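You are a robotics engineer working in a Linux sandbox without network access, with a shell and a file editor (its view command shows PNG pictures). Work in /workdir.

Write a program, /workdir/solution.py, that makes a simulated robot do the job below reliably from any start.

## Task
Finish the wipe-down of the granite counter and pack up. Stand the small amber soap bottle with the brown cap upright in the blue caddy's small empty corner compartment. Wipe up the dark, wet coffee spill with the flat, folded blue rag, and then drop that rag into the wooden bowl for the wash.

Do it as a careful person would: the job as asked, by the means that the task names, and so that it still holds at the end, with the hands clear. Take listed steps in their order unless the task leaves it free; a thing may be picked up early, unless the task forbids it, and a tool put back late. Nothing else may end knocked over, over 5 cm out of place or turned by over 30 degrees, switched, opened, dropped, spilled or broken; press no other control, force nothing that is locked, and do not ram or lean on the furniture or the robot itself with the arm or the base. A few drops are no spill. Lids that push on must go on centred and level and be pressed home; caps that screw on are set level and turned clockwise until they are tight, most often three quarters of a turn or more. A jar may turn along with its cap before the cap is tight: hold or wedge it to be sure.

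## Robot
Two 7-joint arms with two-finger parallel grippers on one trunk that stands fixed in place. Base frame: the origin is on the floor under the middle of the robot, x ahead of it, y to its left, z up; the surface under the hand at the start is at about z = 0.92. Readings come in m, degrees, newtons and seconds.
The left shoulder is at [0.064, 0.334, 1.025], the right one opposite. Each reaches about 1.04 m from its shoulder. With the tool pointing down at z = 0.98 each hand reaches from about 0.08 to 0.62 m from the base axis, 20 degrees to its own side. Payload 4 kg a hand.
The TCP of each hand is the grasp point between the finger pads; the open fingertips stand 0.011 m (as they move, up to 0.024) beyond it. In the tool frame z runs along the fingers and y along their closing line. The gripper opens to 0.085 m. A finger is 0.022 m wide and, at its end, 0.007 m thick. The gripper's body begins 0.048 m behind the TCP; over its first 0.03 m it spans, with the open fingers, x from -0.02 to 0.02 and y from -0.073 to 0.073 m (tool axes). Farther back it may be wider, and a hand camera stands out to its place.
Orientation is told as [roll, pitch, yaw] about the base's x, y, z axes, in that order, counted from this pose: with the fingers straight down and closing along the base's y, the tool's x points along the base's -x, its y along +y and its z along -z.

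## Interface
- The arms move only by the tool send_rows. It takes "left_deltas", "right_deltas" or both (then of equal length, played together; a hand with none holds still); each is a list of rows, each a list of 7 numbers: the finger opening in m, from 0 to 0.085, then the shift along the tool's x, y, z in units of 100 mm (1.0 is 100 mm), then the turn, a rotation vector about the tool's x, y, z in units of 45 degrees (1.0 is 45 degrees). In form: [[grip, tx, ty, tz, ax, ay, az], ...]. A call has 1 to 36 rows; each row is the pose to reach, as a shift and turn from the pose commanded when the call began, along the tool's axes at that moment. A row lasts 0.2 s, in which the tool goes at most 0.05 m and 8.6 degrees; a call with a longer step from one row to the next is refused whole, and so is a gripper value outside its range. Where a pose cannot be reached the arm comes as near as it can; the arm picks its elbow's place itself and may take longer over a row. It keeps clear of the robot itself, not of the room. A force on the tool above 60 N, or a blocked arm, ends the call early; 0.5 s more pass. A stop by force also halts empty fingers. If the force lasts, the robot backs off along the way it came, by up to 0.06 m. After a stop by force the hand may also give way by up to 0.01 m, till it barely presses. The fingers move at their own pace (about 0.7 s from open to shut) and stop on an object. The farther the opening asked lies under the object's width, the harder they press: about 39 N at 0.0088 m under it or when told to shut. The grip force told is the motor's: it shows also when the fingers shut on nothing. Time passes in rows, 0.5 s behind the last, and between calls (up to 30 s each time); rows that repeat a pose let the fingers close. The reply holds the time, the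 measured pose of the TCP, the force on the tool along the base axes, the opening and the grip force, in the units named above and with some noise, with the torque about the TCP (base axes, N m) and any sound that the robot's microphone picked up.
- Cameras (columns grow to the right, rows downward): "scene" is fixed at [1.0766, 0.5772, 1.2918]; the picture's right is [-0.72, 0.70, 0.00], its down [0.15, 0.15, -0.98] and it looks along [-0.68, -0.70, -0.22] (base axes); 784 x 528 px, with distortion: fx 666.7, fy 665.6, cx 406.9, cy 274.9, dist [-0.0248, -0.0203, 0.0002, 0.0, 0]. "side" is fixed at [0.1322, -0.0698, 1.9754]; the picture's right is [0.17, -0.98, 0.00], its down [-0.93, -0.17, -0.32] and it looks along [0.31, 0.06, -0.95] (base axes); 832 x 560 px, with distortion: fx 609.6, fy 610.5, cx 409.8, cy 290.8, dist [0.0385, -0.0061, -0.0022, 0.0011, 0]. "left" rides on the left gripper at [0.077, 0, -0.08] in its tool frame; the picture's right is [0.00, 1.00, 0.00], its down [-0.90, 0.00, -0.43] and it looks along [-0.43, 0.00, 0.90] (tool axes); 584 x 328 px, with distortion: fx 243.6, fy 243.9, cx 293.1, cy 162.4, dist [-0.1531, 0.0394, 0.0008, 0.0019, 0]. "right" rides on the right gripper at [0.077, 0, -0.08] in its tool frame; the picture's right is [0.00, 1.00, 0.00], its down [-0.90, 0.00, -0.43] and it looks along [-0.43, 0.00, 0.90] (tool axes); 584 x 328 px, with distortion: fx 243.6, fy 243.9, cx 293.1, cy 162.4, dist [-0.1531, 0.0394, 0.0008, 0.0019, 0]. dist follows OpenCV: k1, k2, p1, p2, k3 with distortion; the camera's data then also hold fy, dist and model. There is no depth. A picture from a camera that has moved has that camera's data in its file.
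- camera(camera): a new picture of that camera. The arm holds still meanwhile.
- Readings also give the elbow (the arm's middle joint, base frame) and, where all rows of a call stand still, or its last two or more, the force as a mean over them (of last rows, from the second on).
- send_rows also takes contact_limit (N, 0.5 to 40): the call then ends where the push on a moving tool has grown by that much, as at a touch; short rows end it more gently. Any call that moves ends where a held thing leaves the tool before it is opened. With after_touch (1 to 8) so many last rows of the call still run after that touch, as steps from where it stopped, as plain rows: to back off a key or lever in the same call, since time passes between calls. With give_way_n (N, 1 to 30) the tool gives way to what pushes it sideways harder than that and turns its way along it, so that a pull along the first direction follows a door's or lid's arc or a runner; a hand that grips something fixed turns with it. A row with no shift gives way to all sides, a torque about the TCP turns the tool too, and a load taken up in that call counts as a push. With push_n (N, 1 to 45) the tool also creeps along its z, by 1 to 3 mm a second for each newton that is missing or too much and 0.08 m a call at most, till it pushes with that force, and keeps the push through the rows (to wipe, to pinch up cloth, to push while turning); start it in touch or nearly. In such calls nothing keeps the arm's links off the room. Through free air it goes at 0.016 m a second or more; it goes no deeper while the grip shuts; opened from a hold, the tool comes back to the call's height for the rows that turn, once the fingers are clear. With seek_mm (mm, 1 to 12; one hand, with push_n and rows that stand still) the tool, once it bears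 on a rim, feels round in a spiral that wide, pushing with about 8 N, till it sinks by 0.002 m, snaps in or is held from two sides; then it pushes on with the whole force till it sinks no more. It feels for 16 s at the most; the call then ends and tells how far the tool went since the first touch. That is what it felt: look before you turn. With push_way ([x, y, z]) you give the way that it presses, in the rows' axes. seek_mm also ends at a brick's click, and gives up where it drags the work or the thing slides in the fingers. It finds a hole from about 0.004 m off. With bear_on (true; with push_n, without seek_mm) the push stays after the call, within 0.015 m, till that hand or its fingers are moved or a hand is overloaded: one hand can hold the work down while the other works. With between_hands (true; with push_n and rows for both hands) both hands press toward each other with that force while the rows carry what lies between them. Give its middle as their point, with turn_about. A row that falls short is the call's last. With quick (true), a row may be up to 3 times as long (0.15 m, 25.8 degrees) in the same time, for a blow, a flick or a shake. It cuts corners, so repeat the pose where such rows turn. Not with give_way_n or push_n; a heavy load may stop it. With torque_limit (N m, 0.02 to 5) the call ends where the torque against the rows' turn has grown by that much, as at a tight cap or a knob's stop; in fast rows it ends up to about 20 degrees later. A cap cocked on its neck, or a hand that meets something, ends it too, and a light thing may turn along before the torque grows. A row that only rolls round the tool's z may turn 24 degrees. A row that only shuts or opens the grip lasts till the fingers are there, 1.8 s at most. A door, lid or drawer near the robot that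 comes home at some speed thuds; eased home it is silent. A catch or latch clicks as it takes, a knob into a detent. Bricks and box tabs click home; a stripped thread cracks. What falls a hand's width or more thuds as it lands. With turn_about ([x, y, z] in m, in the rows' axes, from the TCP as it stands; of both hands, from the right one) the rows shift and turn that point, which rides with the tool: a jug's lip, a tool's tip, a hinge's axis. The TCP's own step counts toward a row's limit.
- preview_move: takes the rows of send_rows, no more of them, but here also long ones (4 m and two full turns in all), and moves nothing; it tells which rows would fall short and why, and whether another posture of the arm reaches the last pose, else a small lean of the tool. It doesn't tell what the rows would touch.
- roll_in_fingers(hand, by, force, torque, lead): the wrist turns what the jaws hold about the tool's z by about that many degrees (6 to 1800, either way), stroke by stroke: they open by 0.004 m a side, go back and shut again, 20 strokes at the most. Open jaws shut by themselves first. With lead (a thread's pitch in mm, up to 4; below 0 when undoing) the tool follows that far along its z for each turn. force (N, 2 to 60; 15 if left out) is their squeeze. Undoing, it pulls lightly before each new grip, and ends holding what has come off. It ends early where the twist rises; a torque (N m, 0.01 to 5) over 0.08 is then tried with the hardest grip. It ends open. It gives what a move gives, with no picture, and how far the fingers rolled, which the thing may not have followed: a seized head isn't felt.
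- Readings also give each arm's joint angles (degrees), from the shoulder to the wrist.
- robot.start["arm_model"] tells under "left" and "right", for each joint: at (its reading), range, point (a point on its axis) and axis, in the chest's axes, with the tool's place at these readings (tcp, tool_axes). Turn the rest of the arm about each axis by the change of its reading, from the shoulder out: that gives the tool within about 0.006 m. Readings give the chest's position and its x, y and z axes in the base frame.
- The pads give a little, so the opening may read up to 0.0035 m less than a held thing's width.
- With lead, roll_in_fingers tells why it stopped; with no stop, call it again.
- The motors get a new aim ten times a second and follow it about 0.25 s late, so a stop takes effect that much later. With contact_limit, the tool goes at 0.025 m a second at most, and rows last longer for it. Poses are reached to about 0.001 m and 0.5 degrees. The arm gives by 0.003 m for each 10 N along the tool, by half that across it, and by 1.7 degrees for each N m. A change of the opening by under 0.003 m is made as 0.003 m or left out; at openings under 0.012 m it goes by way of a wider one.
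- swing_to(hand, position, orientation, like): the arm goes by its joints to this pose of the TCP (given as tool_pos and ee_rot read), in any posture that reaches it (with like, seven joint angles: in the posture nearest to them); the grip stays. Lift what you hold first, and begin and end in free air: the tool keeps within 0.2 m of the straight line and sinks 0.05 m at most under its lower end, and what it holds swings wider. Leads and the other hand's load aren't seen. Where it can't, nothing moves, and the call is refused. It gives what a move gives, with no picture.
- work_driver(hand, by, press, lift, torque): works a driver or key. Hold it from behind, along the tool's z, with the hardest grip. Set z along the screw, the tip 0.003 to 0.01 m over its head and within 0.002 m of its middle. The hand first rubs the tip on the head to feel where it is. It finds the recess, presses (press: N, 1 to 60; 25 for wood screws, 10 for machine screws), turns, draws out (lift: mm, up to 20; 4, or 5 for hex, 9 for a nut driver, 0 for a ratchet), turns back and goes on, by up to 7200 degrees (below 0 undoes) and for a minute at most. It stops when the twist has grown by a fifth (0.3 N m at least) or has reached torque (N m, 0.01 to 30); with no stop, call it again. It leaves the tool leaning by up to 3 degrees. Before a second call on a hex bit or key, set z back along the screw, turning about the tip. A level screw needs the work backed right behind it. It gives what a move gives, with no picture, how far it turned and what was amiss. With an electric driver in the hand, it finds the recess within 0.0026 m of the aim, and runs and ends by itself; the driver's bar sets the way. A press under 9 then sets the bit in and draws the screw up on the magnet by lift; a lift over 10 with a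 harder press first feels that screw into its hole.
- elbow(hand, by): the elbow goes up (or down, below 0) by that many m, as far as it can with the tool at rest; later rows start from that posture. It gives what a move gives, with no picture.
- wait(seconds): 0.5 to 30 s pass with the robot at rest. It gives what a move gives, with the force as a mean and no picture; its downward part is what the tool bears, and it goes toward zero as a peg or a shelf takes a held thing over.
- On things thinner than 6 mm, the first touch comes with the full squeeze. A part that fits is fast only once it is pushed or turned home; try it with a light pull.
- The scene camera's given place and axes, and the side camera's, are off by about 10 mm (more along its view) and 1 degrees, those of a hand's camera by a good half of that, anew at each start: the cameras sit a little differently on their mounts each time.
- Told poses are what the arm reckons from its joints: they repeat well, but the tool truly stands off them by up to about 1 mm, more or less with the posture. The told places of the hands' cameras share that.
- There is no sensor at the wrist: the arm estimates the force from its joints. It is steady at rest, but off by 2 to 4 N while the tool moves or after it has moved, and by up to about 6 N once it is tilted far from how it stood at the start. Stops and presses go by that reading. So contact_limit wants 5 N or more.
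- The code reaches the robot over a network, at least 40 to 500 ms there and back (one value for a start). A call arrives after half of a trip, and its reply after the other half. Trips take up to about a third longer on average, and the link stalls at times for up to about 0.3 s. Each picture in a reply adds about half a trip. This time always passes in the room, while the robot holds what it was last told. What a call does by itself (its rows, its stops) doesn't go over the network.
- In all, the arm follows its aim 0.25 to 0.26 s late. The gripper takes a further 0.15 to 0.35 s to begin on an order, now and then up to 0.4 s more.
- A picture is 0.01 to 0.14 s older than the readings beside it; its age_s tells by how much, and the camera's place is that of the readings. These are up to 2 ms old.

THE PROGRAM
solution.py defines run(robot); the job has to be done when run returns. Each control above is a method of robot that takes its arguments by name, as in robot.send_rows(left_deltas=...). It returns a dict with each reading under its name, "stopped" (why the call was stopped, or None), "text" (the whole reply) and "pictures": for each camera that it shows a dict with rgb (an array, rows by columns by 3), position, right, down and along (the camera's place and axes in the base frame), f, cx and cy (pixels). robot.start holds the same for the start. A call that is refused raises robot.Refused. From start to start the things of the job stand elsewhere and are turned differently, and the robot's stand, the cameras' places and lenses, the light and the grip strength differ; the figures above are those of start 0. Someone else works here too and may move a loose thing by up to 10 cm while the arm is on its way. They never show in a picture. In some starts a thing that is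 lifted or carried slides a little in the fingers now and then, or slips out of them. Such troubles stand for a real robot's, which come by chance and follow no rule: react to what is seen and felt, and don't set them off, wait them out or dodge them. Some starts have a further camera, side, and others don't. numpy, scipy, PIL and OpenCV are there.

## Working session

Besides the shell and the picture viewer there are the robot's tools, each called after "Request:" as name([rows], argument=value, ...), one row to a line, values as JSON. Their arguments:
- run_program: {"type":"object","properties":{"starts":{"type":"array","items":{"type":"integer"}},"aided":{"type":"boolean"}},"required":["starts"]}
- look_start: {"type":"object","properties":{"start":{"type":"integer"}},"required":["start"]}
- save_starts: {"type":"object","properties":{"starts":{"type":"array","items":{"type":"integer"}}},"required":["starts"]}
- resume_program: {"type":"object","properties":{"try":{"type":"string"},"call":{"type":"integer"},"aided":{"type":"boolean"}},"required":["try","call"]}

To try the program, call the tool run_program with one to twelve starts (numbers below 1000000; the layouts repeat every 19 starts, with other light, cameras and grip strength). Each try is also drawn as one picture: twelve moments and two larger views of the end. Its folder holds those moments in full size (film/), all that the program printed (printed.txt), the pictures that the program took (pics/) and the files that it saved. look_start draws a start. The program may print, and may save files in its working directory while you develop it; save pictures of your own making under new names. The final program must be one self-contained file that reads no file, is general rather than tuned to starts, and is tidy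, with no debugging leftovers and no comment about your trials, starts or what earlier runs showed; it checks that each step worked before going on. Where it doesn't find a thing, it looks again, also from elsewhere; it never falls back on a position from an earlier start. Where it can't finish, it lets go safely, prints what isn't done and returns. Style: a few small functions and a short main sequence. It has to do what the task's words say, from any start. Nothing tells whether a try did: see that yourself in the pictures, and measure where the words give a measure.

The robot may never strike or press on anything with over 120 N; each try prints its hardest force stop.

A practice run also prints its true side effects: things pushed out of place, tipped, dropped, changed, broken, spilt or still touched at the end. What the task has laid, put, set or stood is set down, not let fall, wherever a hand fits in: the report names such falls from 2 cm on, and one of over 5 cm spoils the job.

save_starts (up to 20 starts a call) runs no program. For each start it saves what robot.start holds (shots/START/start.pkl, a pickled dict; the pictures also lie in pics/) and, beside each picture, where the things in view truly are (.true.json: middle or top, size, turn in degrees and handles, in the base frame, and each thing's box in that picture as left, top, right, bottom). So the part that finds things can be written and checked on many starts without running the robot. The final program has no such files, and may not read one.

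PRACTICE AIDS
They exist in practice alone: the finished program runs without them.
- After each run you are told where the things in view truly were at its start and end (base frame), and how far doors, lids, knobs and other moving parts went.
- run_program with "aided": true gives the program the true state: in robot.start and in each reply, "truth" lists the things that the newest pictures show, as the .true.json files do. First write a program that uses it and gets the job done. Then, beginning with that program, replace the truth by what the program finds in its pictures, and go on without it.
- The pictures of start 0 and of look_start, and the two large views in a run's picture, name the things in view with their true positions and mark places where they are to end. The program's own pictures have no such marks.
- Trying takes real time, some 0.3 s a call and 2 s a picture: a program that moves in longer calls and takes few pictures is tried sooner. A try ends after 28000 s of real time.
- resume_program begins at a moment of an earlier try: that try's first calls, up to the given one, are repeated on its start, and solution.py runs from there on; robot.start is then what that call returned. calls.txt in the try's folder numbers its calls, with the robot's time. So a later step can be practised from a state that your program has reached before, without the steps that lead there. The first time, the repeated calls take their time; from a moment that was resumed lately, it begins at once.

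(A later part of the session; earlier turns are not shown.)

```bash
cd /workdir; python3 tools/rep.py 15 | head -150; wc -l sol.py
```

```text
== 015_start104 ottle has moved | Trouble: the rag has moved | Trouble: the rag is not in the hand | Done.
  
  NOTE bottle moved [(0.76,[[-69,58],[-60,58]]),(0.74,[[9,48],[-42,48]])] T86 q0.06 
  TROUBLE the bottle has moved T87 
  NOTE caddy off [(0.8,[[-75,58],[-57,58]]),(0.74,[[-24,48],[-42,48]])] T86 q0.53 q1.05 grip0.0353/21.7 T19 [p19 bottle .775,-.21,1.108] hover(0,3,-3|7,2)q1.6 touch@1.063 T27 [p23 bottle .767,-.213,.994] 
  NOTE rag moved [(0.41,[[-96,0],[-87,0],[-105,0]]),(0.46,[[84,15],[51,15],[90,15]])] T84 
  TROUBLE the rag has moved T94 
  NOTE bowl moved [(0.61,[[84,0],[-75,0],[-57,0]]),(0.63,[[84,5],[87,5],[105,5]])] T50 touch@0.94 grip0.0152/21.8 
  NOTE slip on spill T12 grip0.0/18.1 
  TROUBLE the rag is not in the hand T95 [p41 rag .354,-.016,.931] [(0.36,[[-96,0],[-42,0],[-105,0]]),(0.44,[[87,15],[51,15],[87,15]])] T111 touch@0.94 grip0.0152/20.9 
  NOTE skip wipe T50 T110 [p54 rag .559,.148,.941]
== 015_start107 uble: the rag is not in the hand | Trouble: the hand did not get where it was sent | Done.
  
  NOTE bottle moved [(0.82,[[42,48],[15,48]]),(0.54,[[81,48],[33,48]])] T97 q0.50 q1.07 grip0.0324/22.3 T18 [p10 bottle .533,.211,1.107 tilt1] hover(0,0,-1|3,-4)q1.6 touch@1.062 T-1 [p14 bottle .532,.213,.994] 
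  NOTE rag moved [(0.93,[[30,55],[-51,55],[-15,55]]),(0.97,[[36,60],[9,60],[12,60]])] T56 
  TROUBLE the rag has moved T55 
  NOTE bowl moved [(2.01,[[30,65],[-60,65],[3,65]]),(0.95,[[33,60],[9,60],[27,60]])] T92 touch@0.944 grip0.0148/20.2 
  NOTE slip on spill T37 grip0.0/18.6 
  TROUBLE the rag is not in the hand T95 [p32 rag .945,.02,.931] [(1.64,[[6,65],[-21,65],[-3,65]]),(0.99,[[9,60],[12,60],[18,60]])] T93 touch@0.943 grip0.014/21.7 
  TROUBLE the hand did not get where it was sent [(0.77,[[27,61]])] T43 touch@0.95 T42 [p41 rag .682,.035,.936] [(1.16,[[45,55],[-57,55],[-21,55]]),(0.95,[[30,60],[9,60],[12,60]])] T97 touch@0.94 grip0.0172/21.9 
  NOTE skip wipe T53 T111 [p54 rag .732,-.188,.942]
862 sol.py
```

```bash
cd /workdir; sed -n 1,430p sol.py
```

```text
"""Stand the soap bottle in the caddy, wipe up the coffee and drop the rag into the bowl."""
import itertools
from collections import namedtuple

import cv2
import numpy as np
from scipy import ndimage, optimize
from scipy.spatial.transform import Rotation

TOP = 0.92                                  # height of the counter
CELL = 0.002                                # size of a cell in a top-down map
GRID = np.stack(np.meshgrid(np.arange(0.15, 1.2, CELL), np.arange(-0.6, 0.6, CELL), indexing="ij"), -1)


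def at_height(xy, z):
    xy = np.asarray(xy, float)[..., :2]
    return np.concatenate([xy, np.broadcast_to(np.asarray(z, float)[..., None], xy[..., :1].shape)], -1)


class View:
    """A picture, white-balanced on the grey granite, with its camera's geometry."""

    def __init__(self, name, picture, fix=np.zeros(6)):
        self.name, self.picture = name, picture
        self.lens = np.array([[picture["f"], 0, picture["cx"]],
                              [0, picture.get("fy", picture["f"]), picture["cy"]], [0, 0, 1.0]])
        self.dist = np.array(picture.get("dist", np.zeros(5)), float)
        self.correct(fix)
        rgb = picture["rgb"].astype(np.float32)
        grey = (np.ptp(rgb, axis=2) < 0.25 * rgb.max(2)) & (rgb.max(2) < 220)
        self.rgb = rgb / rgb[grey].mean(0)

    def correct(self, fix):
        """Turn and shift the camera on its mount."""
        told = np.array([self.picture[key] for key in ("right", "down", "along")]).T
        self.axes = told @ Rotation.from_rotvec(fix[:3]).as_matrix()
        self.position = self.picture["position"] + told @ fix[3:]

    def project(self, points):
        local = (points - self.position) @ self.axes
        x, y = np.moveaxis(local[..., :2] / np.maximum(local[..., 2:], 1e-3), -1, 0)
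        k1, k2, p1, p2 = self.dist[:4]
        r2 = x * x + y * y
        gain = np.where(r2 < 4, 1 + k1 * r2 + k2 * r2 * r2, 1) + 2 * p1 * y + 2 * p2 * x * (r2 < 4)
        return np.stack([x * gain + p2 * r2, y * gain + p1 * r2], -1) * self.lens.diagonal()[:2] + self.lens[:2, 2]

    def rays(self, pixels):
        flat = cv2.undistortPointsIter(np.reshape(pixels, (-1, 1, 2)).astype(float), self.lens, self.dist,
                                       None, None, (cv2.TERM_CRITERIA_COUNT, 20, 0))
        return at_height(flat[:, 0], 1)

    def cast(self, rays, z):
        """Where rays, given in the camera's axes, meet the height z."""
        rays = rays @ self.axes.T
        return self.position + rays * (z - self.position[2]) / np.minimum(rays[:, 2:], -1e-3)

    def sample(self, image, points):
        """The image's values at points in the room, NaN outside the picture."""
        pixels = np.moveaxis(self.project(points)[..., ::-1], -1, 0)
        return ndimage.map_coordinates(image, pixels, order=1, cval=np.nan)


def granite_matches(maps, patch=40, reach=26):
    """Pairs of map cells that show the same patch of speckles in two top-down maps."""
    pairs = []
    for i, j in itertools.product(*(range(reach, size - patch - reach, patch) for size in GRID.shape[:2])):
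        piece = maps[0][i:i + patch, j:j + patch]
        around = maps[1][i - reach:i + patch + reach, j - reach:j + patch + reach]
        if not piece.std() > 0.5 or np.isnan(around).mean() > 0.3:
            continue
        score = cv2.matchTemplate(np.nan_to_num(around), piece, cv2.TM_CCOEFF_NORMED)
        _, best, _, (v, u) = cv2.minMaxLoc(score)
        if best > 0.5 and 0 < min(u, v) and max(u, v) < 2 * reach:
            peak = [(c - a) / (2 * (2 * b - a - c)) for a, b, c in (score[u - 1:u + 2, v], score[u, v - 1:v + 2])]
            middle = GRID[i:i + patch, j:j + patch].mean((0, 1))
            pairs.append([middle, middle + (np.array([u, v]) + peak - reach) * CELL])
    return np.reshape(pairs, (-1, 2, 2))


def speckle_map(view):
    grey = view.rgb.mean(2)
    detail = grey - cv2.GaussianBlur(grey, (0, 0), 4)
    return view.sample(detail / np.sqrt(cv2.GaussianBlur(detail ** 2, (0, 0), 6) + 0.003), at_height(GRID, TOP))


def calibrate(views):
    """Find how each camera truly sits, so that the granite's pattern lies alike in all views."""
    names = sorted({view.name for view in views})
    spread = np.tile([0.015] * 3 + [0.008] * 3, len(names))

    def misfit(x):
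        for view in views:
            view.correct((x * spread).reshape(-1, 6)[names.index(view.name)])
        gaps = [(a.cast(rays_a, TOP) - b.cast(rays_b, TOP))[:, :2].ravel() for a, b, rays_a, rays_b in matches]
        return np.concatenate([0.5 * x, *[gap / 0.001 for gap in gaps]])

    x = np.zeros(len(spread))
    for reach in (26, 6):
        matches = []
        for (a, map_a), (b, map_b) in itertools.combinations([(view, speckle_map(view)) for view in views], 2):
            points = at_height(granite_matches((map_a, map_b), reach=reach), TOP)
            if len(points) >= 3:
                matches.append((a, b, a.rays(a.project(points[:, 0])), b.rays(b.project(points[:, 1]))))
        for loss in ("soft_l1", "cauchy"):
            x = optimize.least_squares(misfit, x, loss=loss, max_nfev=40).x
    misfit(x)
    return dict(zip(names, (x * spread).reshape(-1, 6)))


# Hue, saturation and brightness (granite is 1) of the things, each from low to high.
COLOURS = {
    "caddy": ((195, 0.58, 0.3), (222, 1.0, 9)),
    "rag": ((206, 0.30, 1.0), (224, 0.56, 9)),
    "tan": ((23, 0.30, 0.75), (37, 0.60, 9)),
    "label": ((38, 0.20, 0.6), (70, 0.70, 9)),
    "coffee": ((15, 0.55, 0.2), (42, 1.0, 0.95)),
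    "red": ((0, 0.42, 0.6), (17, 1.0, 9)),
    "grey": ((0, 0, 0.25), (360, 0.2, 1.55)),
    "white": ((0, 0, 1.55), (360, 0.18, 2.5)),
    "black": ((0, 0, 0), (360, 1.0, 0.45)),
}


def mask(view, colour):
    hsv = cv2.cvtColor(cv2.GaussianBlur(view.rgb, (0, 0), 0.8), cv2.COLOR_RGB2HSV)
    return cv2.inRange(hsv, *COLOURS[colour]) / np.float32(255)


def votes(views, colour, z, cells=GRID):
    """For each cell of a top-down map, how many views show the colour there at the height z."""
    return sum(np.nan_to_num(view.sample(mask(view, colour), at_height(cells, z))) for view in views)


def blobs(views, colour, z, radius, hollow=False):
    """Top-down map of how many views show a round patch, or a ring, of the colour and size at the height z."""
    seen = votes(views, colour, z)
    if hollow:
        beyond = np.hypot(*np.mgrid[-60:61, -60:61]) * CELL - radius
        inner, outer = abs(beyond + 0.01) < 0.01, abs(beyond - 0.01) < 0.01
        return cv2.filter2D(seen, -1, inner / inner.sum() - outer / outer.sum(), borderType=cv2.BORDER_CONSTANT)
    narrow, wide = (cv2.GaussianBlur(seen, (0, 0), k * radius / CELL) for k in (0.6, 1.2))
    return (narrow - wide) / 0.46


def peak(score, near=(0, 0), within=np.inf):
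    score = np.where(np.linalg.norm(GRID - near[:2], axis=-1) < within, np.maximum(score, 0), 0)
    labels = ndimage.label(score >= 0.9 * score.max())[0]
    return GRID[labels == labels.flat[score.argmax()]].mean(0), score.max()


def place(pose, points):
    """Points of a thing's own plan, for the thing at pose (x, y, yaw)."""
    c, s = np.cos(pose[2]), np.sin(pose[2])
    return np.asarray(pose[:2]) + np.asarray(points) @ [[c, s], [-s, c]]


RIM = np.array([0.123, 0.1075])             # half the caddy's length and width
RIM_Z = TOP + 0.096
WELL = np.array([0.082, 0.053])             # the small compartment in the caddy's plan
CAP = 0.138                                 # from the bottle's foot to the middle of its cap
LABEL = 0.086                               # from the middle of its label to that of its cap
UP = np.array([0, 0, 1.0])


def fit_edges(views, images, edges, size, widths):
    """Shift a model till the images are bright just inside its edges and dark just outside; also tells how well.

    edges(view, shift, margin) gives points on the model's edges, moved outward by the margin.
    """
    def misfit(shift, width):
        contrasts = [np.diff(view.sample(image, np.array([edges(view, shift, -width), edges(view, shift, width)])), axis=0)
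                     for view, image in zip(views, images)]
        return np.nan_to_num(contrasts).clip(-1, 0).mean((1, 2)).sum() + 20 * shift @ shift

    shift = np.zeros(size)
    for width in widths:
        options = {"initial_simplex": shift + width * np.eye(size + 1, size), "xatol": 2e-4, "fatol": 0.002}
        fit = optimize.minimize(misfit, shift, (width,), "Nelder-Mead", options=options)
        shift = fit.x
    return shift, -fit.fun


def fit_rim(views, pose):
    """Refine the caddy's pose on the outer edge of its rim; also tells how well that fits."""
    along = np.linspace(-0.82, 0.82, 30)[:, None]
    normals = np.repeat([[1, 0], [0, 1], [-1, 0], [0, -1]], len(along), 0)
    edge = (normals + np.tile(along, (4, 1)) * normals[:, ::-1]) * RIM
    blues = [np.clip(cv2.GaussianBlur(view.rgb[..., 2] - view.rgb[..., 0], (0, 0), 1) / 1.6, 0, 1) for view in views]

    def edges(view, shift, margin):
        return at_height(place(pose + shift * [1, 1, 8], edge + margin * normals), RIM_Z)

    shift, quality = fit_edges(views, blues, edges, 3, (0.008, 0.0025))
    return pose + shift * [1, 1, 8], quality


def unit(vector):
    return vector / np.linalg.norm(vector)


# Half of a cylinder's outline, in radii across and away from the eye and in half lengths along its axis.
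OUTLINE = np.array([(np.cos(a), np.sin(a), 1) for a in np.linspace(0.2, np.pi - 0.2, 10)]
                   + [(1, 0, along) for along in np.linspace(-0.8, 0.8, 10)])
PARTS = [(0, 0.015, 0.011), (LABEL, 0.026, 0.044)]   # cap and label: depth under the cap's middle, radius, half length


def fit_bottle(views, bottle, slide=False):
    """Refine the bottle's pose (cap's middle, foot) on the outlines of cap and label, freely or only sliding it."""
    ways = np.tile(np.eye(2, 3), 2) if slide else np.eye(6)
    smooth = [cv2.GaussianBlur(view.rgb, (0, 0), 0.8) for view in views]
    warmths = [np.clip(5 * (rgb[..., 0] - rgb[..., 2]) / (rgb[..., 0] + rgb[..., 2] + 0.3), 0, 1.2) for rgb in smooth]

    def moved(shift):
        cap, foot = bottle + (shift @ ways).reshape(2, 3)
        return cap, unit(cap - foot)

    def edges(view, shift, margin):
        cap, axis = moved(shift)
        sight = cap - view.position
        away = unit(sight - axis * (sight @ axis))
        frame = np.array([np.cross(away, axis), away, -axis * np.sign(sight @ axis)])
        return np.vstack([cap - depth * axis + side * OUTLINE * (np.array([radius, radius, half]) + margin) @ frame
                          for depth, radius, half in PARTS for side in (1, -1)])

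    shift, quality = fit_edges(views, warmths, edges, len(ways), (0.007, 0.0025))
    cap, axis = moved(shift)
    return np.array([cap, cap - CAP * axis]), quality


def axis_of(bottle):
    return unit(bottle[0] - bottle[1])


def guess_bottle(views, tilt):
    """The pose with this tilt, foot on the counter, at which most views show a cap and a label."""
    height = TOP + 0.026 * np.sin(tilt) + CAP * np.cos(tilt)
    caps = blobs(views, "tan", height, 0.017).clip(0)
    labels = blobs(views, "label", height - LABEL * np.cos(tilt), 0.035).clip(0)
    axes = [np.array([np.cos(turn) * np.sin(tilt), np.sin(turn) * np.sin(tilt), np.cos(tilt)])
            for turn in np.radians(np.arange(0, 360, 15))]
    peaks = [peak(caps * np.roll(labels, np.round(LABEL * axis[:2] / CELL).astype(int), (0, 1))) for axis in axes]
    (xy, _), axis = max(zip(peaks, axes), key=lambda pair: pair[0][1])
    return at_height(xy, height) - [0 * axis, CAP * axis]


def find_bottle(views, well):
    """Pose of the bottle, be it in the well or standing, leaning or lying on the counter."""
    bottle, quality = fit_bottle(views, well + [CAP * UP, 0 * UP])
    log("well", bottle, quality)
    if quality < 0.7:
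        fits = [fit_bottle(views, guess_bottle(views, tilt)) for tilt in np.radians([0, 22, 45, 90])]
        log("bottle", [(b, round(q, 2)) for b, q in fits])
        bottle, quality = max(fits, key=lambda fit: fit[1])
    if axis_of(bottle)[2] > 0.99:
        bottle[1] = bottle[0] - CAP * UP
    return bottle if quality > 0.7 else None


def well_of(caddy, along=0.0):
    """Middle of the small compartment's floor, or a point beside it along the caddy."""
    return at_height(place(caddy, WELL + [along, 0]), TOP + 0.004)


def find_caddy(views):
    """Pose of the caddy: a blue rim, blue all over on the well's side, bottles on the other."""
    seen = votes(views, "caddy", RIM_Z, GRID[::2, ::2])
    cells = np.stack(np.mgrid[-45:46, -45:46], -1) * 2 * CELL
    guesses = []
    for yaw in np.radians(np.arange(0, 360, 5)):
        own = place((0, 0, -yaw), cells)
        edge = (abs(own) - RIM).max(-1)
        rim, blue = abs(edge + 0.005) < 0.005, (edge < 0) & (own[..., 1] > 0)
        rest = ~rim & ~blue & (edge < 0.03)
        score = cv2.filter2D(seen, -1, rim / rim.sum() + blue / blue.sum() - 2 * rest / rest.sum(),
                             borderType=cv2.BORDER_CONSTANT)
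        guesses.append((score.max(), *GRID[::2, ::2].reshape(-1, 2)[score.argmax()], yaw))
    pose, fit = fit_rim(views, np.array(max(guesses)[1:]))
    log("caddy", pose, max(guesses)[0], fit)
    return pose if fit > 0.4 else None


def find_spray(views):
    """Pose of the spray bottle that stands free: red label, white shoulder, black head."""
    label, count = peak(blobs(views, "red", TOP + 0.075, 0.035))
    if count < 0.25:
        return None
    xy, _ = peak(blobs(views, "white", TOP + 0.115, 0.03) + 2 * blobs(views, "black", TOP + 0.18, 0.018), label, 0.06)
    yaws = np.radians(np.arange(0, 360, 10))
    nozzles = np.array([place((*xy, yaw), np.linspace([0.02, 0], [0.045, 0], 8)) for yaw in yaws])
    return np.array([*xy, yaws[votes(views, "black", TOP + 0.212, nozzles).sum(1).argmax()]])


# Colour, height and radius by which a thing is found.
MARKS = {"bowl": ("tan", TOP + 0.05, 0.095, True), "rag": ("rag", TOP + 0.02, 0.06), "spill": ("coffee", TOP, 0.03)}


def find(views, thing, least=1.2, **where):
    """Where a thing is, if at least so many views show it."""
    xy, count = peak(blobs(views, *MARKS[thing]), **where)
    log("find", thing, xy, count)
    return xy if count > least else None


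def coffee_left(views, spill, least):
    """The places round the spill's middle where at least so many views show coffee."""
    near = np.linalg.norm(GRID - spill, axis=-1) < 0.065
    return GRID[near & (cv2.blur(votes(views, "coffee", TOP), (3, 3)) > least)]


def bare_reach(views):
    """Top-down map of how far the bare granite reaches round each place."""
    return CELL * ndimage.distance_transform_edt(cv2.GaussianBlur(votes(views, "grey", TOP), (0, 0), 4) > 2)


# Upright blocks round things, in their own plan: x, y, half length, half width, rounding, bottom, top, any wall.
BLOCKS = {
    "caddy": [(0, 0, 0.108, 0.093, 0.015, 0, 0.10), (0, 0, 0.045, 0, 0.009, 0, 0.165),
              (-0.038, 0.025, 0.06, 0.013, 0, 0, 0.137), (-0.04, 0.065, 0.055, 0.015, 0.02, 0, 0.122),
              (-0.035, -0.055, 0.05, 0.003, 0.04, 0, 0.29), (0.095, -0.055, 0.025, 0, 0.025, 0, 0.266)],
    "spray": [(0, 0, 0, 0, 0.032, 0, 0.11), (0, 0, 0, 0, 0.018, 0, 0.224), (0.03, 0, 0.003, 0, 0.006, 0.157, 0.2),
              (0.012, 0, 0.027, 0, 0.011, 0.195, 0.224)],
    "bowl": [(0, 0, 0, 0, 0.096, 0, 0.053, 0.025)],
    "rag": [(0, 0, 0, 0, 0.07, 0, 0.015)],
    "room": [(0.7, 0, 0.6, 1, 0, -1, -0.012), (0.7, 0.8, 0.6, 0.3, 0, 0, 0.16), (0.7, -0.8, 0.6, 0.3, 0, 0, 0.16),
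             (0.7, 0.9, 0.6, 0.28, 0, 0, 0.45), (0.7, -0.9, 0.6, 0.28, 0, 0, 0.45), (0, 0, 0, 0, 0.05, 0, 1)],
    "parked arm": [(0.25, 0, 0.08, 0, 0.08, 0.39, 0.75), (0.03, 0, 0.02, 0.08, 0.07, 0, 0.7)],
}
# Balls round the hand, in tool axes with the fingers shut: x, y, z, radius, share of the opening added to y.
HAND = np.array([(x, side * y, z, radius, side * share) for side in (1, -1) for x, y, z, radius, share in [
    (0, 0.001, 0.003, 0.011, 0.5), (0, 0.005, -0.019, 0.012, 0.5), (0, 0.018, -0.041, 0.014, 0.5),
    (0, 0.032, -0.062, 0.014, 0.3), (0, 0.046, -0.084, 0.014, 0.1), (0, 0.018, -0.079, 0.023, 0),
    (0.06, 0.025, -0.154, 0.025, 0)]] + [(x, 0, z, radius, 0) for x, z, radius in [
        (0.077, -0.094, 0.023), (-0.048, -0.099, 0.023), (0, -0.12, 0.04), (0, -0.16, 0.042),
        (0, -0.21, 0.046), (0, -0.26, 0.055), (0, -0.32, 0.062)]])
# Balls round a load: share of the way from its top to its bottom, radius.
LOADS = {None: [], "rag": [(0.2, 0.065)], "bottle": [(0, 0.018), (0.33, 0.028), (0.58, 0.028), (0.81, 0.028)]}
BITE = 0.009                                # poses are those of a point this far beyond the TCP
DOWN = Rotation.from_euler("y", np.pi)


def gaps(points, blocks):
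    """Distance from each point to the nearest block."""
    nearest = np.inf
    x, y, z = np.moveaxis(points.astype(np.float32), -1, 0)
    for pose, (u, v, length, width, rounding, bottom, top, *wall) in blocks:
        c, s = float(np.cos(pose[2])), float(np.sin(pose[2]))
        dx, dy = x - float(pose[0]), y - float(pose[1])
        a, b = abs(c * dx + s * dy - u) - length, abs(c * dy - s * dx - v) - width
        side = np.hypot(a.clip(0), b.clip(0)) + np.maximum(a, b).clip(None, 0) - rounding
        if wall:
            side = np.maximum(side, -side - wall[0])
        rise = np.maximum(TOP + bottom - z, z - TOP - top)
        nearest = np.minimum(nearest, np.hypot(side.clip(0), rise.clip(0)) + np.maximum(side, rise).clip(None, 0))
    return nearest


def rotation(pose):
    """The tool's axes at a pose (x, y, z, heading, lean from straight down), the camera uppermost."""
    angles = np.stack([pose[..., 3], -pose[..., 4], np.full(pose.shape[:-1], 180.0)], -1)
    return Rotation.from_euler("ZYZ", angles, degrees=True) * DOWN


def shifted(pose, back=0.0, up=0.0, ahead=0.0, aside=0.0):
    """The pose drawn back along the fingers, raised, and moved level along and across its heading."""
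    moved = np.array(pose, float)
    level = Rotation.from_rotvec(moved[..., 3:4] * [0, 0, 1], degrees=True)
    moved[..., :3] += level.apply([ahead, aside, up]) - back * rotation(moved).apply([0, 0, 1])
    return moved


def slope(axis, heading):
    """How many degrees an axis tilts from upright toward a heading."""
    heading = np.radians(heading)
    return np.degrees(np.arctan2(axis[0] * np.cos(heading) + axis[1] * np.sin(heading), axis[2]))


def steps(start, end, stride):
    """Evenly spaced poses after start up to end."""
    way = end - start
    size = max(np.linalg.norm(way[..., :3], axis=-1).max() / stride, np.linalg.norm(way[..., 3:], axis=-1).max() / 7)
    return np.linspace(start, end, int(size) + 2)[1:]


# A place of work: the moves made there (as in shifted), the thing touched and the way that it points.
Site = namedtuple("Site", "point moves touched axis", defaults=[UP])


class Retry(Exception):
    """A step did not go as planned and has to begin again from a fresh look."""


class Arm:
    """One arm: its kinematics, the planning of its ways and its moves."""

    def __init__(self, robot, name):
        self.robot, self.name, self.reading = robot, name, robot.start
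        self.side = 1 if name == "left" else -1
        self.home = np.array([0.365, 0.42 * self.side, TOP + 0.415, -10 * self.side, 42])
        self.grip, self.load, self.ends = 0.085, None, np.zeros((2, 3))
        model, chest = robot.start["arm_model"][name], np.array(robot.start["chest axes"])
        self.zero, self.limits = np.radians(model["at"]), np.radians(model["range"]).T
        tip = model["tcp"] + BITE * np.array(model["tool_axes"][2])
        self.joints = np.vstack([model["point"], tip]) @ chest + robot.start["chest position"]
        self.hinges = np.array(model["axis"]) @ chest
        self.tool = Rotation.from_matrix((np.array(model["tool_axes"]) @ chest).T)

    def read(self, key):
        return np.array(self.reading[f"{self.name}_{key}"])

    def axes(self):
        return Rotation.from_euler("xyz", self.read("ee_rot"), degrees=True) * DOWN

    def pose(self):
        _, across, along = self.axes().as_matrix().T
        heading = np.arctan2(across[0], -across[1])
        lean = np.arctan2(along[:2] @ [np.cos(heading), np.sin(heading)], -along[2])
        return np.array([*self.read("tool_pos") + BITE * along, *np.degrees([heading, lean])])

    def forward(self, angles):
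        """Places of the joints and the tip, the joints' axes and the tool's, for many postures."""
        turn, points, hinges = Rotation.identity(len(angles)), [np.tile(self.joints[0], (len(angles), 1))], []
        for hinge, link, angle in zip(self.hinges, np.diff(self.joints, axis=0), (angles - self.zero).T):
            hinges.append(turn.apply(hinge))
            turn = turn * Rotation.from_rotvec(angle[:, None] * hinge)
            points.append(points[-1] + turn.apply(link))
        return np.stack(points, 1), np.stack(hinges, 1), turn * self.tool

    def balls(self):
        """Balls round the hand and its load, in tool axes."""
        opening = self.read("opening") if self.load else self.grip
```

```bash
cd /workdir; sed -n 430,862p sol.py
```

```text
        opening = self.read("opening") if self.load else self.grip
        top, bottom = self.ends
        return np.array([(x, y + share * opening, z, radius) for x, y, z, radius, share in HAND]
                        + [(*top + share * (bottom - top), radius) for share, radius in LOADS[self.load]])

    def rehearse(self, ways, blocks, unchecked=0):
        """Follow many ways in thought, as the arm would. Tells each one's cost and its least clearance."""
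        angles = np.tile(np.radians(self.read("joint angles")), (len(ways), 1))
        points, hinges, tool = self.forward(angles)
        ends = np.concatenate([np.tile(self.pose(), (len(ways), 1, 1)), ways], 1).swapaxes(0, 1)
        hand = self.balls()
        cost, balls = 0, []
        for leg, (start, end) in enumerate(zip(ends, ends[1:])):
            for goal in [*steps(start, end, 0.02), end]:
                miss = np.c_[goal[:, :3] - points[:, 7], 0.3 * (rotation(goal) * tool.inv()).as_rotvec()]
                rates = np.concatenate([np.cross(hinges, points[:, 7:] - points[:, :7]), 0.3 * hinges], 2)
                turn = (rates @ np.linalg.solve(rates.swapaxes(1, 2) @ rates + 1e-4 * np.eye(6), miss[..., None]))[..., 0]
                angles = np.clip(angles + turn, *self.limits)
                points, hinges, tool = self.forward(angles)
                cost = cost + 0.03 * (turn ** 2).sum(1)
                if leg >= unchecked:
                    room = np.minimum(angles - self.limits[0] - [0, 0, 0, 0.3, 0, 0, 0], self.limits[1] - angles)
                    cost = cost + 0.1 * np.exp(-room / 0.05).sum(1)
                    tip, shoulder, elbow, wrist = (points[:, [k]] for k in (7, 1, 3, 5))
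                    part = np.linspace(0.25, 1, 4)[:, None]
                    balls.append(np.concatenate([tip + hand[:, :3] @ tool.as_matrix().swapaxes(1, 2),
                                                 shoulder + part * (elbow - shoulder), wrist + 0.8 * part * (elbow - wrist)], 1))
            cost = cost + 1000 * np.linalg.norm(miss, axis=1).clip(0.003) - 3
        clear = gaps(np.array(balls), blocks) - np.r_[hand[:, 3], [0.052] * 8]
        threat = np.exp(-clear.clip(-0.05) / 0.012)
        return cost + threat.max(2).mean(0) + threat.max(0).sum(1) / 4, clear.min((0, 2))

    def choose(self, sites, blocks, leans, span):
        """One lean to the thing handled, and a heading at each site, that suit best: their cost and poses."""
        costs, options = [], []
        for site, near in zip(sites, blocks):
            poses = np.array([(*site.point, heading, lean - slope(site.axis, heading))
                              for lean in leans for heading in range(-span, span + 1, 3)])
            cost, _ = self.rehearse(np.stack([shifted(poses, *move) for move in site.moves], 1), near, unchecked=1)
            askew = rotation(poses).apply([0, 1, 0]) @ site.axis
            costs.append((cost + 30 * askew ** 2).reshape(len(leans), -1))
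            options.append(poses.reshape(len(leans), -1, 5))
        total = np.min(costs, 2).sum(0) + 0.004 * np.array(leans)
        best = total.argmin()
        return total[best], [poses[best, cost[best].argmin()] for poses, cost in zip(options, costs)]

    def route(self, goal, blocks):
        """Two poses on the way to the goal that keep it clear of the blocks, and that way's cost."""
        start, chance = self.pose(), np.random.default_rng(0)
        best = middle = np.linspace(start, goal, 4)[1:3]
        spread = np.tile([0.12, 0.12, 0.1, 25, 0 if self.load else 15], (2, 1))
        for _ in range(9):
            vias = middle + spread * chance.normal(size=(200, 2, 5))
            vias[0] = best
            ways = np.concatenate([vias, np.tile(goal, (len(vias), 1, 1))], 1)
            cost, clear = self.rehearse(ways, blocks)
            legs = np.diff(ways[..., :3], axis=1, prepend=np.tile(start[:3], (len(vias), 1, 1)))
            if self.load == "bottle":
                cost += 2 * (vias[..., 2] - min(start[2], goal[2])).sum(1)
            order = np.argsort(cost + 0.5 * np.linalg.norm(legs, axis=2).sum(1))
            best, middle, spread = vias[order[0]], vias[order[:12]].mean(0), 1.2 * vias[order[:12]].std(0)
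        log("route", self.name, goal, "cost", cost[order[0]], "clear", clear[order[0]], best)
        return best, cost[order[0]]

    def send(self, poses, **options):
        """Go through closely spaced poses; tells whether a stop ended that early."""
        for first in range(0, len(poses), 36):
            part, back = shifted(poses[first:first + 36], back=BITE), self.axes().inv()
            rows = np.c_[np.full(len(part), self.grip), 10 * back.apply(part[:, :3] - self.read("tool_pos")),
                         (back * rotation(part)).as_rotvec(degrees=True) / 45]
            self.reading = self.robot.send_rows(**{f"{self.name}_deltas": rows.tolist()}, **options)
            log("sent", self.name, poses[first:first + 36][-1], "->", self.pose(), "F", self.read("force"), "op", self.read("opening"), self.read("joint angles"), self.reading["time_s"], self.reading["stopped"], self.reading["text"].split("chest axes")[1].partition("\n")[2])
            if self.reading["stopped"]:
                return True
        return False

    def move(self, *poses, stride=0.035, **options):
        ends = [self.pose(), *poses]
        return self.send([pose for start, end in zip(ends, ends[1:]) for pose in steps(start, end, stride)], **options)

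    def reach(self, *poses, stride=0.035):
        """Move, and make sure of having arrived with the load still in hand."""
        stopped = self.move(*poses, stride=stride)
        if self.load and not self.holds():
            raise Retry(f"the {self.load} is not in the hand")
        if stopped or np.linalg.norm(self.pose()[:3] - poses[-1][:3]) > 0.012:
            raise Retry("the hand did not get where it was sent")

    def pressing(self, force):
        return {"push_n": force, "push_way": self.axes().inv().apply([0, 0, -1]).tolist()}

    def fingers(self, opening, **options):
        self.grip = opening
        self.reading = self.robot.send_rows(**{f"{self.name}_deltas": [[opening] + [0] * 6] * 5}, **options)
        log("fingers", self.read("opening"), self.read("grasp_force"), self.pose(), self.read("force"))

    def take(self, load, ends, **options):
        """Shut the fingers on a load, which lines up between them."""
        self.fingers(0, **options)
        self.load = load
        self.note(ends)
        self.ends[:, 1] = 0

    def note(self, ends):
        """Remember how the load's top and bottom lie in the hand."""
        self.ends = self.axes().inv().apply(ends - self.pose()[:3])

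    def carried(self, pose):
        """Where the load's top and bottom are when the hand is at the pose."""
        return pose[:3] + rotation(pose).apply(self.ends)

    def upright(self, heading, point):
        """The pose at which the load is upright with its bottom at the point."""
        pose = np.array([0, 0, 0, heading, 0.0])
        pose[4] = slope(axis_of(self.carried(pose)), heading)
        pose[:3] = point - self.carried(pose)[1]
        return pose

    def holds(self):
        return self.read("opening") > {"bottle": 0.015, "rag": 0.002}[self.load]

    def let_go(self):
        opening = self.read("opening") + 0.018 if self.load == "bottle" else 0.07
        self.load = None
        self.fingers(min(opening, 0.085))

    def swing(self, pose, wrist):
        turn = (rotation(pose) * DOWN.inv()).as_euler("xyz", degrees=True)
        self.reading = self.robot.swing_to(hand=self.name, position=shifted(pose, back=BITE)[:3].tolist(),
                                           orientation=turn.tolist(), like=[0, -20, 20, 80, -15, wrist, 30])

    def settle(self):
        """From high above the counter, swing home with the elbow up; a flipped wrist is straightened first."""
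        if self.read("joint angles")[5] < 0:
            self.swing(self.home + [0.1, 0, 0.3, 0, 68], 15)
        self.swing(self.home, 85)


class Job:
    """The robot and what it has seen of the counter."""

    def __init__(self, robot):
        self.robot, self.arms = robot, [Arm(robot, "left"), Arm(robot, "right")]
        self.fixes, self.things, self.bare, self.dirty = {}, {}, None, True

    def look(self, *names):
        return [View(name, keep(name, self.robot.camera(camera=name)), self.fixes.get(name, np.zeros(6)))
                for name in names or self.robot.start["pictures"]]

    def blocks(self, arm, touched=None):
        """What the arm has to keep clear of."""
        poses = {**self.things, "room": (0, 0), "parked arm": (0, -arm.home[1])}
        poses = {name: pose for name, pose in poses.items() if name not in (touched, arm.load)}
        bottle = np.linspace(*poses.pop("bottle"), 5) if "bottle" in poses else []
        return ([((*pose, 0), block) for name, pose in poses.items() for block in BLOCKS.get(name, [])]
                + [((x, y, 0), (0, 0, 0, 0, 0.027, 0, z + 0.022 - TOP)) for x, y, z in bottle])

    def travel(self, arm, goal, worst=12):
        vias, cost = arm.route(goal, self.blocks(arm))
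        if cost > worst:
            raise Retry("no clear way")
        arm.reach(*vias, goal, stride=0.025 if arm.load else 0.035)

    def choose(self, sites, leans, opening=None, arms=None, span=105, worst=12):
        """The arm that suits the sites best, and its pose at each."""
        arms, plans = arms or self.arms, []
        for arm in arms:
            arm.grip = opening or arm.grip
            plans.append(arm.choose(sites, [self.blocks(arm, site.touched) for site in sites], leans, span))
        log("plans", [(round(float(c), 2), [p[3:].round().tolist() for p in poses]) for c, poses in plans])
        (cost, poses), arm = min(zip(plans, arms), key=lambda pair: pair[0][0])
        if cost > worst:
            raise Retry("no clear grasp")
        return arm, poses

    def free_spot(self, near):
        """A place on bare granite within easy reach, not far from a point."""
        remote = np.linalg.norm(GRID - np.clip(near[:2], [0.42, -0.12], [0.68, 0.12]), axis=-1)
        return at_height(GRID.reshape(-1, 2)[(self.bare.clip(0, 0.085) - 0.2 * remote).argmax()], TOP)

    def survey(self, turn):
        """Look over the counter with all cameras, the hands' from several places, and find the things."""
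        views = self.look()
        for arm in self.arms:
            arm.fingers(0.085)
            for x, heading, lean in ((0.42, -25 + turn, 35), (0.70, -10 - turn, 50)):
                arm.move(np.array([x, 0.17 * arm.side, TOP + 0.405, heading * arm.side, lean]), stride=0.045)
                views += self.look(arm.name)
            arm.move(arm.home, stride=0.045)
        if not self.fixes:
            self.fixes = calibrate(views + [View(*item) for item in self.robot.start["pictures"].items()])
        found = {name: find(views, name) for name in MARKS}
        caddy, spill = find_caddy(views), self.things.get("spill", found["spill"])
        found.update(caddy=caddy, spill=spill, spray=find_spray(views),
                     bottle=None if caddy is None else find_bottle(views, well_of(caddy)))
        self.things, self.bare = {name: pose for name, pose in found.items() if pose is not None}, bare_reach(views)
        self.dirty = self.dirty or len(coffee_left(views, spill, 1.5)) > 10
        log("things", self.things, self.dirty)

    def need(self, *names):
        for name in names:
            if name not in self.things:
                raise Retry(f"the {name} was not found")
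        return [self.things[name] for name in names]

    def confirm(self, name, views, least, within):
        """Check that a thing is still where it was, and note its place anew."""
        before = self.things[name]
        xy = find(views, name, least, near=before, within=0.13)
        if xy is not None:
            self.things[name] = xy
        return xy is not None and np.linalg.norm(xy - before) < within

    def put_down(self, arm):
        """Set the load on a free spot: upright if the grip allows that, else as it is and close to the robot."""
        spot = arm.upright(0, self.free_spot(arm.pose()))
        if spot[4] > 95:
            spot = np.array([*self.free_spot([0, 0]) + 0.026 * UP, 0, arm.pose()[4]])
        try:
            site = Site(spot[:3], [(0, 0.04), (0, 0), (0.06, 0)], arm.load)
            _, (spot,) = self.choose([site], spot[4:], arms=[arm])
            self.travel(arm, shifted(spot, up=0.04))
        except Retry as trouble:
            print("Trouble:", trouble)
        if arm.holds():
            arm.move(shifted(arm.pose(), up=TOP + 0.01 - arm.pose()[2]), stride=0.01, contact_limit=7)
            ends = arm.carried(arm.pose())
            self.things[arm.load] = ends if arm.load == "bottle" else ends[0, :2]
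        arm.let_go()
        arm.move(shifted(arm.pose(), back=0.06), stride=0.015)

    def withdraw(self):
        """Put any load down and bring both arms home."""
        for arm in self.arms:
            if arm.load and arm.holds():
                self.put_down(arm)
            arm.load = None
            if np.linalg.norm(arm.pose()[:3] - arm.home[:3]) > 0.02:
                self.travel(arm, arm.home, np.inf)
                arm.settle()

    def packed(self):
        bottle, caddy = self.need("bottle", "caddy")
        off = bottle[0] - CAP * UP - well_of(caddy)
        return np.linalg.norm(off[:2]) < 0.025 and abs(off[2]) < 0.012

    def binned(self):
        rag, bowl = self.need("rag", "bowl")
        return np.linalg.norm(rag - bowl) < 0.045


def bottle_site(bottle, depth):
    """The site for a grip on the bottle, so far under the middle of its cap."""
    axis = axis_of(bottle)
    return Site(bottle[0] - depth * axis, [(0.07, 0.09), (0.06, 0), (0, 0), (0, 0.015)], "bottle", axis)


def take_bottle(job, arm, grasp):
    """Close in on the bottle, looking twice on the way, and lift it."""
    job.travel(arm, shifted(grasp, 0.07, 0.09))
    views = []
    for back, up in ((0.07, 0.09), (0.06, 0)):
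        arm.reach(shifted(grasp, back, up), stride=0.02)
        views += job.look(arm.name)
        bottle, quality = fit_bottle(views, job.things["bottle"], slide=True)
        log("close", bottle[0], quality)
        if quality < 0.25 * len(views):
            raise Retry("the bottle has moved")
        grasp[:3] += bottle[0] - job.things["bottle"][0]
        job.things["bottle"] = bottle
    arm.reach(shifted(grasp, 0.05), grasp, stride=0.012)
    arm.take("bottle", bottle)
    arm.reach(shifted(grasp, up=0.015), stride=0.005)


def stand_up(job):
    """Take the fallen bottle by its body and stand it on a free spot, or first fetch it nearer."""
    bottle, depth = job.things["bottle"], 0.055
    body = bottle_site(bottle, depth)
    spot = Site(job.free_spot(bottle[1]) + (CAP - depth) * UP, [(0, 0.04), (0, 0), (0.06, 0)], "bottle")
    try:
        arm, (grasp, _) = job.choose([body, spot], range(50, 86, 7), 0.074, span=177, worst=3)
    except Retry:
        arm, (grasp,) = job.choose([body], [55, 70, 85, 100, 110, 120, 130, 140], 0.074, span=177)
    take_bottle(job, arm, grasp)
    job.put_down(arm)


def lower_into_well(job, arm, heading):
    """See how the bottle hangs in the hand and lower it into the well; on meeting the rim, try a little aside."""
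    bottle, quality = fit_bottle(job.look(), arm.carried(arm.pose()))
    log("hover", arm.carried(arm.pose()), bottle, quality)
    if quality > 0.6:
        arm.note(bottle)
    for along in (0, 0.005, -0.005, 0.01, -0.01):
        seat = arm.upright(heading, well_of(job.things["caddy"], along))
        arm.reach(shifted(seat, up=0.112), stride=0.012)
        arm.move(shifted(seat, up=-0.012), stride=0.01, contact_limit=7)
        if arm.pose()[2] < seat[2] + 0.017:
            return
    raise Retry("the bottle did not go into the compartment")


def pack_bottle(job):
    bottle, caddy = job.need("bottle", "caddy")
    depth = 0.007
    well = Site(well_of(caddy) + (CAP - depth) * UP, [(0, 0.12), (0, 0), (0.06, 0)], "bottle")
    arm, (grasp, seat) = job.choose([bottle_site(bottle, depth), well], range(48, 89, 5), 0.046)
    take_bottle(job, arm, grasp)
    job.travel(arm, shifted(seat, up=0.12), 0.8)
    lower_into_well(job, arm, seat[3])
    job.things["bottle"] = arm.carried(arm.pose())
    arm.let_go()
    arm.reach(shifted(arm.pose(), back=0.06), stride=0.015)


def take_rag(job, arm, pinch):
    """Press the open fingers on the rag, pinch up a fold and lift it."""
    job.travel(arm, shifted(pinch, 0.06, 0.07))
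    if not job.confirm("rag", job.look(arm.name), 0.45, 0.025):
        raise Retry("the rag has moved")
    pinch[:2] = job.things["rag"]
    arm.reach(shifted(pinch, up=0.04))
    arm.move(shifted(pinch, up=-0.025), stride=0.005, contact_limit=8)
    arm.take("rag", arm.pose()[:3] - [0 * UP, 0.07 * UP], **arm.pressing(8))
    arm.reach(shifted(pinch, up=0.11), stride=0.02)


def wipe_spill(job, arm, middle):
    """Rub the rag over the spill, lengthwise and across, till a look from beside it shows no coffee."""
    beside, lanes = arm.pose(), np.array([(-1, -1), (1, -1), (1, 0), (-1, 0), (-1, 1), (1, 1)]) * [0.04, 0.025]
    log("coffee before", len(coffee_left(job.look(), job.things["spill"], 0.6)))
    for _ in range(3):
        job.travel(arm, shifted(middle, up=0.08))
        arm.move(shifted(middle, up=-0.02), stride=0.008, contact_limit=6)
        for strokes in (lanes, -lanes[:, ::-1]):
            middle[2] = arm.pose()[2]
            arm.move(*[shifted(middle, ahead=ahead - 0.008, aside=aside) for ahead, aside in strokes],
                     stride=0.014, **arm.pressing(8))
        arm.reach(shifted(arm.pose(), up=0.08), stride=0.02)
        job.travel(arm, beside)
        left = coffee_left(job.look(), job.things["spill"], 0.6)
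        log("coffee cells", len(left))
        if len(left) < 5:
            break
        middle[:2] = np.median(left, 0)
    job.dirty = False


def bowl_site(job):
    return Site(at_height(job.things["bowl"], TOP + 0.085), [(0, 0.08), (0, 0)], "rag")


def drop_rag(job, arm, drop):
    """Hold the rag low over the bowl's middle and let it go."""
    for _ in range(3):
        job.travel(arm, shifted(drop, up=0.08))
        if job.confirm("bowl", job.look(), 0.5, 0.02):
            arm.reach(drop, stride=0.02)
            arm.let_go()
            job.things["rag"] = drop[:2]
            arm.reach(shifted(drop, up=0.08), stride=0.02)
            return
        _, (drop,) = job.choose([bowl_site(job)], range(0, 81, 10), arms=[arm])
    raise Retry("the bowl was not under the hand")


def clean_up(job):
    rag, spill, _ = job.need("rag", "spill", "bowl")
    low = TOP + 0.025
    sites = [Site(at_height(rag, low), [(0.06, 0.07), (0, 0), (0, 0.11)], "rag"), bowl_site(job),
             Site(at_height(spill, low), [(0, 0.08), (0, 0, -0.04), (0, 0, 0.03)], "rag")]
    arm, (pinch, drop, *wipe) = job.choose(sites if job.dirty else sites[:2], range(0, 66, 5), 0.06)
    take_rag(job, arm, pinch)
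    if wipe:
        wipe_spill(job, arm, *wipe)
    drop_rag(job, arm, drop)


def next_step(job):
    """The step that the counter still calls for, if any."""
    if not job.packed():
        return pack_bottle if axis_of(job.things["bottle"])[2] > 0.7 else stand_up
    return clean_up if job.dirty or not job.binned() else None


def run(robot):
    job, step = Job(robot), pack_bottle
    for arm in job.arms:
        arm.reading = robot.send_rows(**{f"{arm.name}_deltas": [[0.085, 0, 0, -0.35 * k, 0, 0, 0] for k in (1, 2)]})
        arm.settle()
    for rounds_left in range(12, -1, -1):
        try:
            job.withdraw()
            job.survey(turn=(0, 15, -15)[rounds_left % 3])
            step = next_step(job)
            if not step or not rounds_left:
                break
            step(job)
        except (Retry, robot.Refused) as trouble:
            print("Trouble:", trouble)
            log("TROUBLE", trouble)
    print({None: "Done.", clean_up: "Not done: the wiping or the rag in the bowl."}.get(
        step, "Not done: the bottle in the caddy, the wiping, the rag in the bowl."))


# DEBUG
import pickle
np.set_printoptions(precision=3, suppress=True, linewidth=250)
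LOG, KEPT = [], []


def log(*items):
    LOG.append(" ".join(f"{i:.3f}" if isinstance(i, (float, np.floating)) else str(i).replace("\n", " ").replace("array", "") for i in items))


def keep(name, reply):
    KEPT.append((name, reply["pictures"][name], reply.get("truth")))
    log("picture", len(KEPT) - 1, name, [(t["name"], t["centre"], t.get("tilt")) for t in reply.get("truth", []) if t["name"] in ("soap bottle", "microfibre rag", "wooden bowl", "cleaning caddy")])
    return reply["pictures"][name]


_run = run


def run(robot):
    if len(robot.start["pictures"]) < 3:
        robot.start["pictures"] = {n: robot.camera(camera=n)["pictures"][n] for n in ("scene", "right", "left", "side")}
    try:
        _run(robot)
    finally:
        open("log.txt", "w").write("\n".join(LOG))
        pickle.dump((robot.start["pictures"], KEPT), open("views.pkl", "wb"))
```

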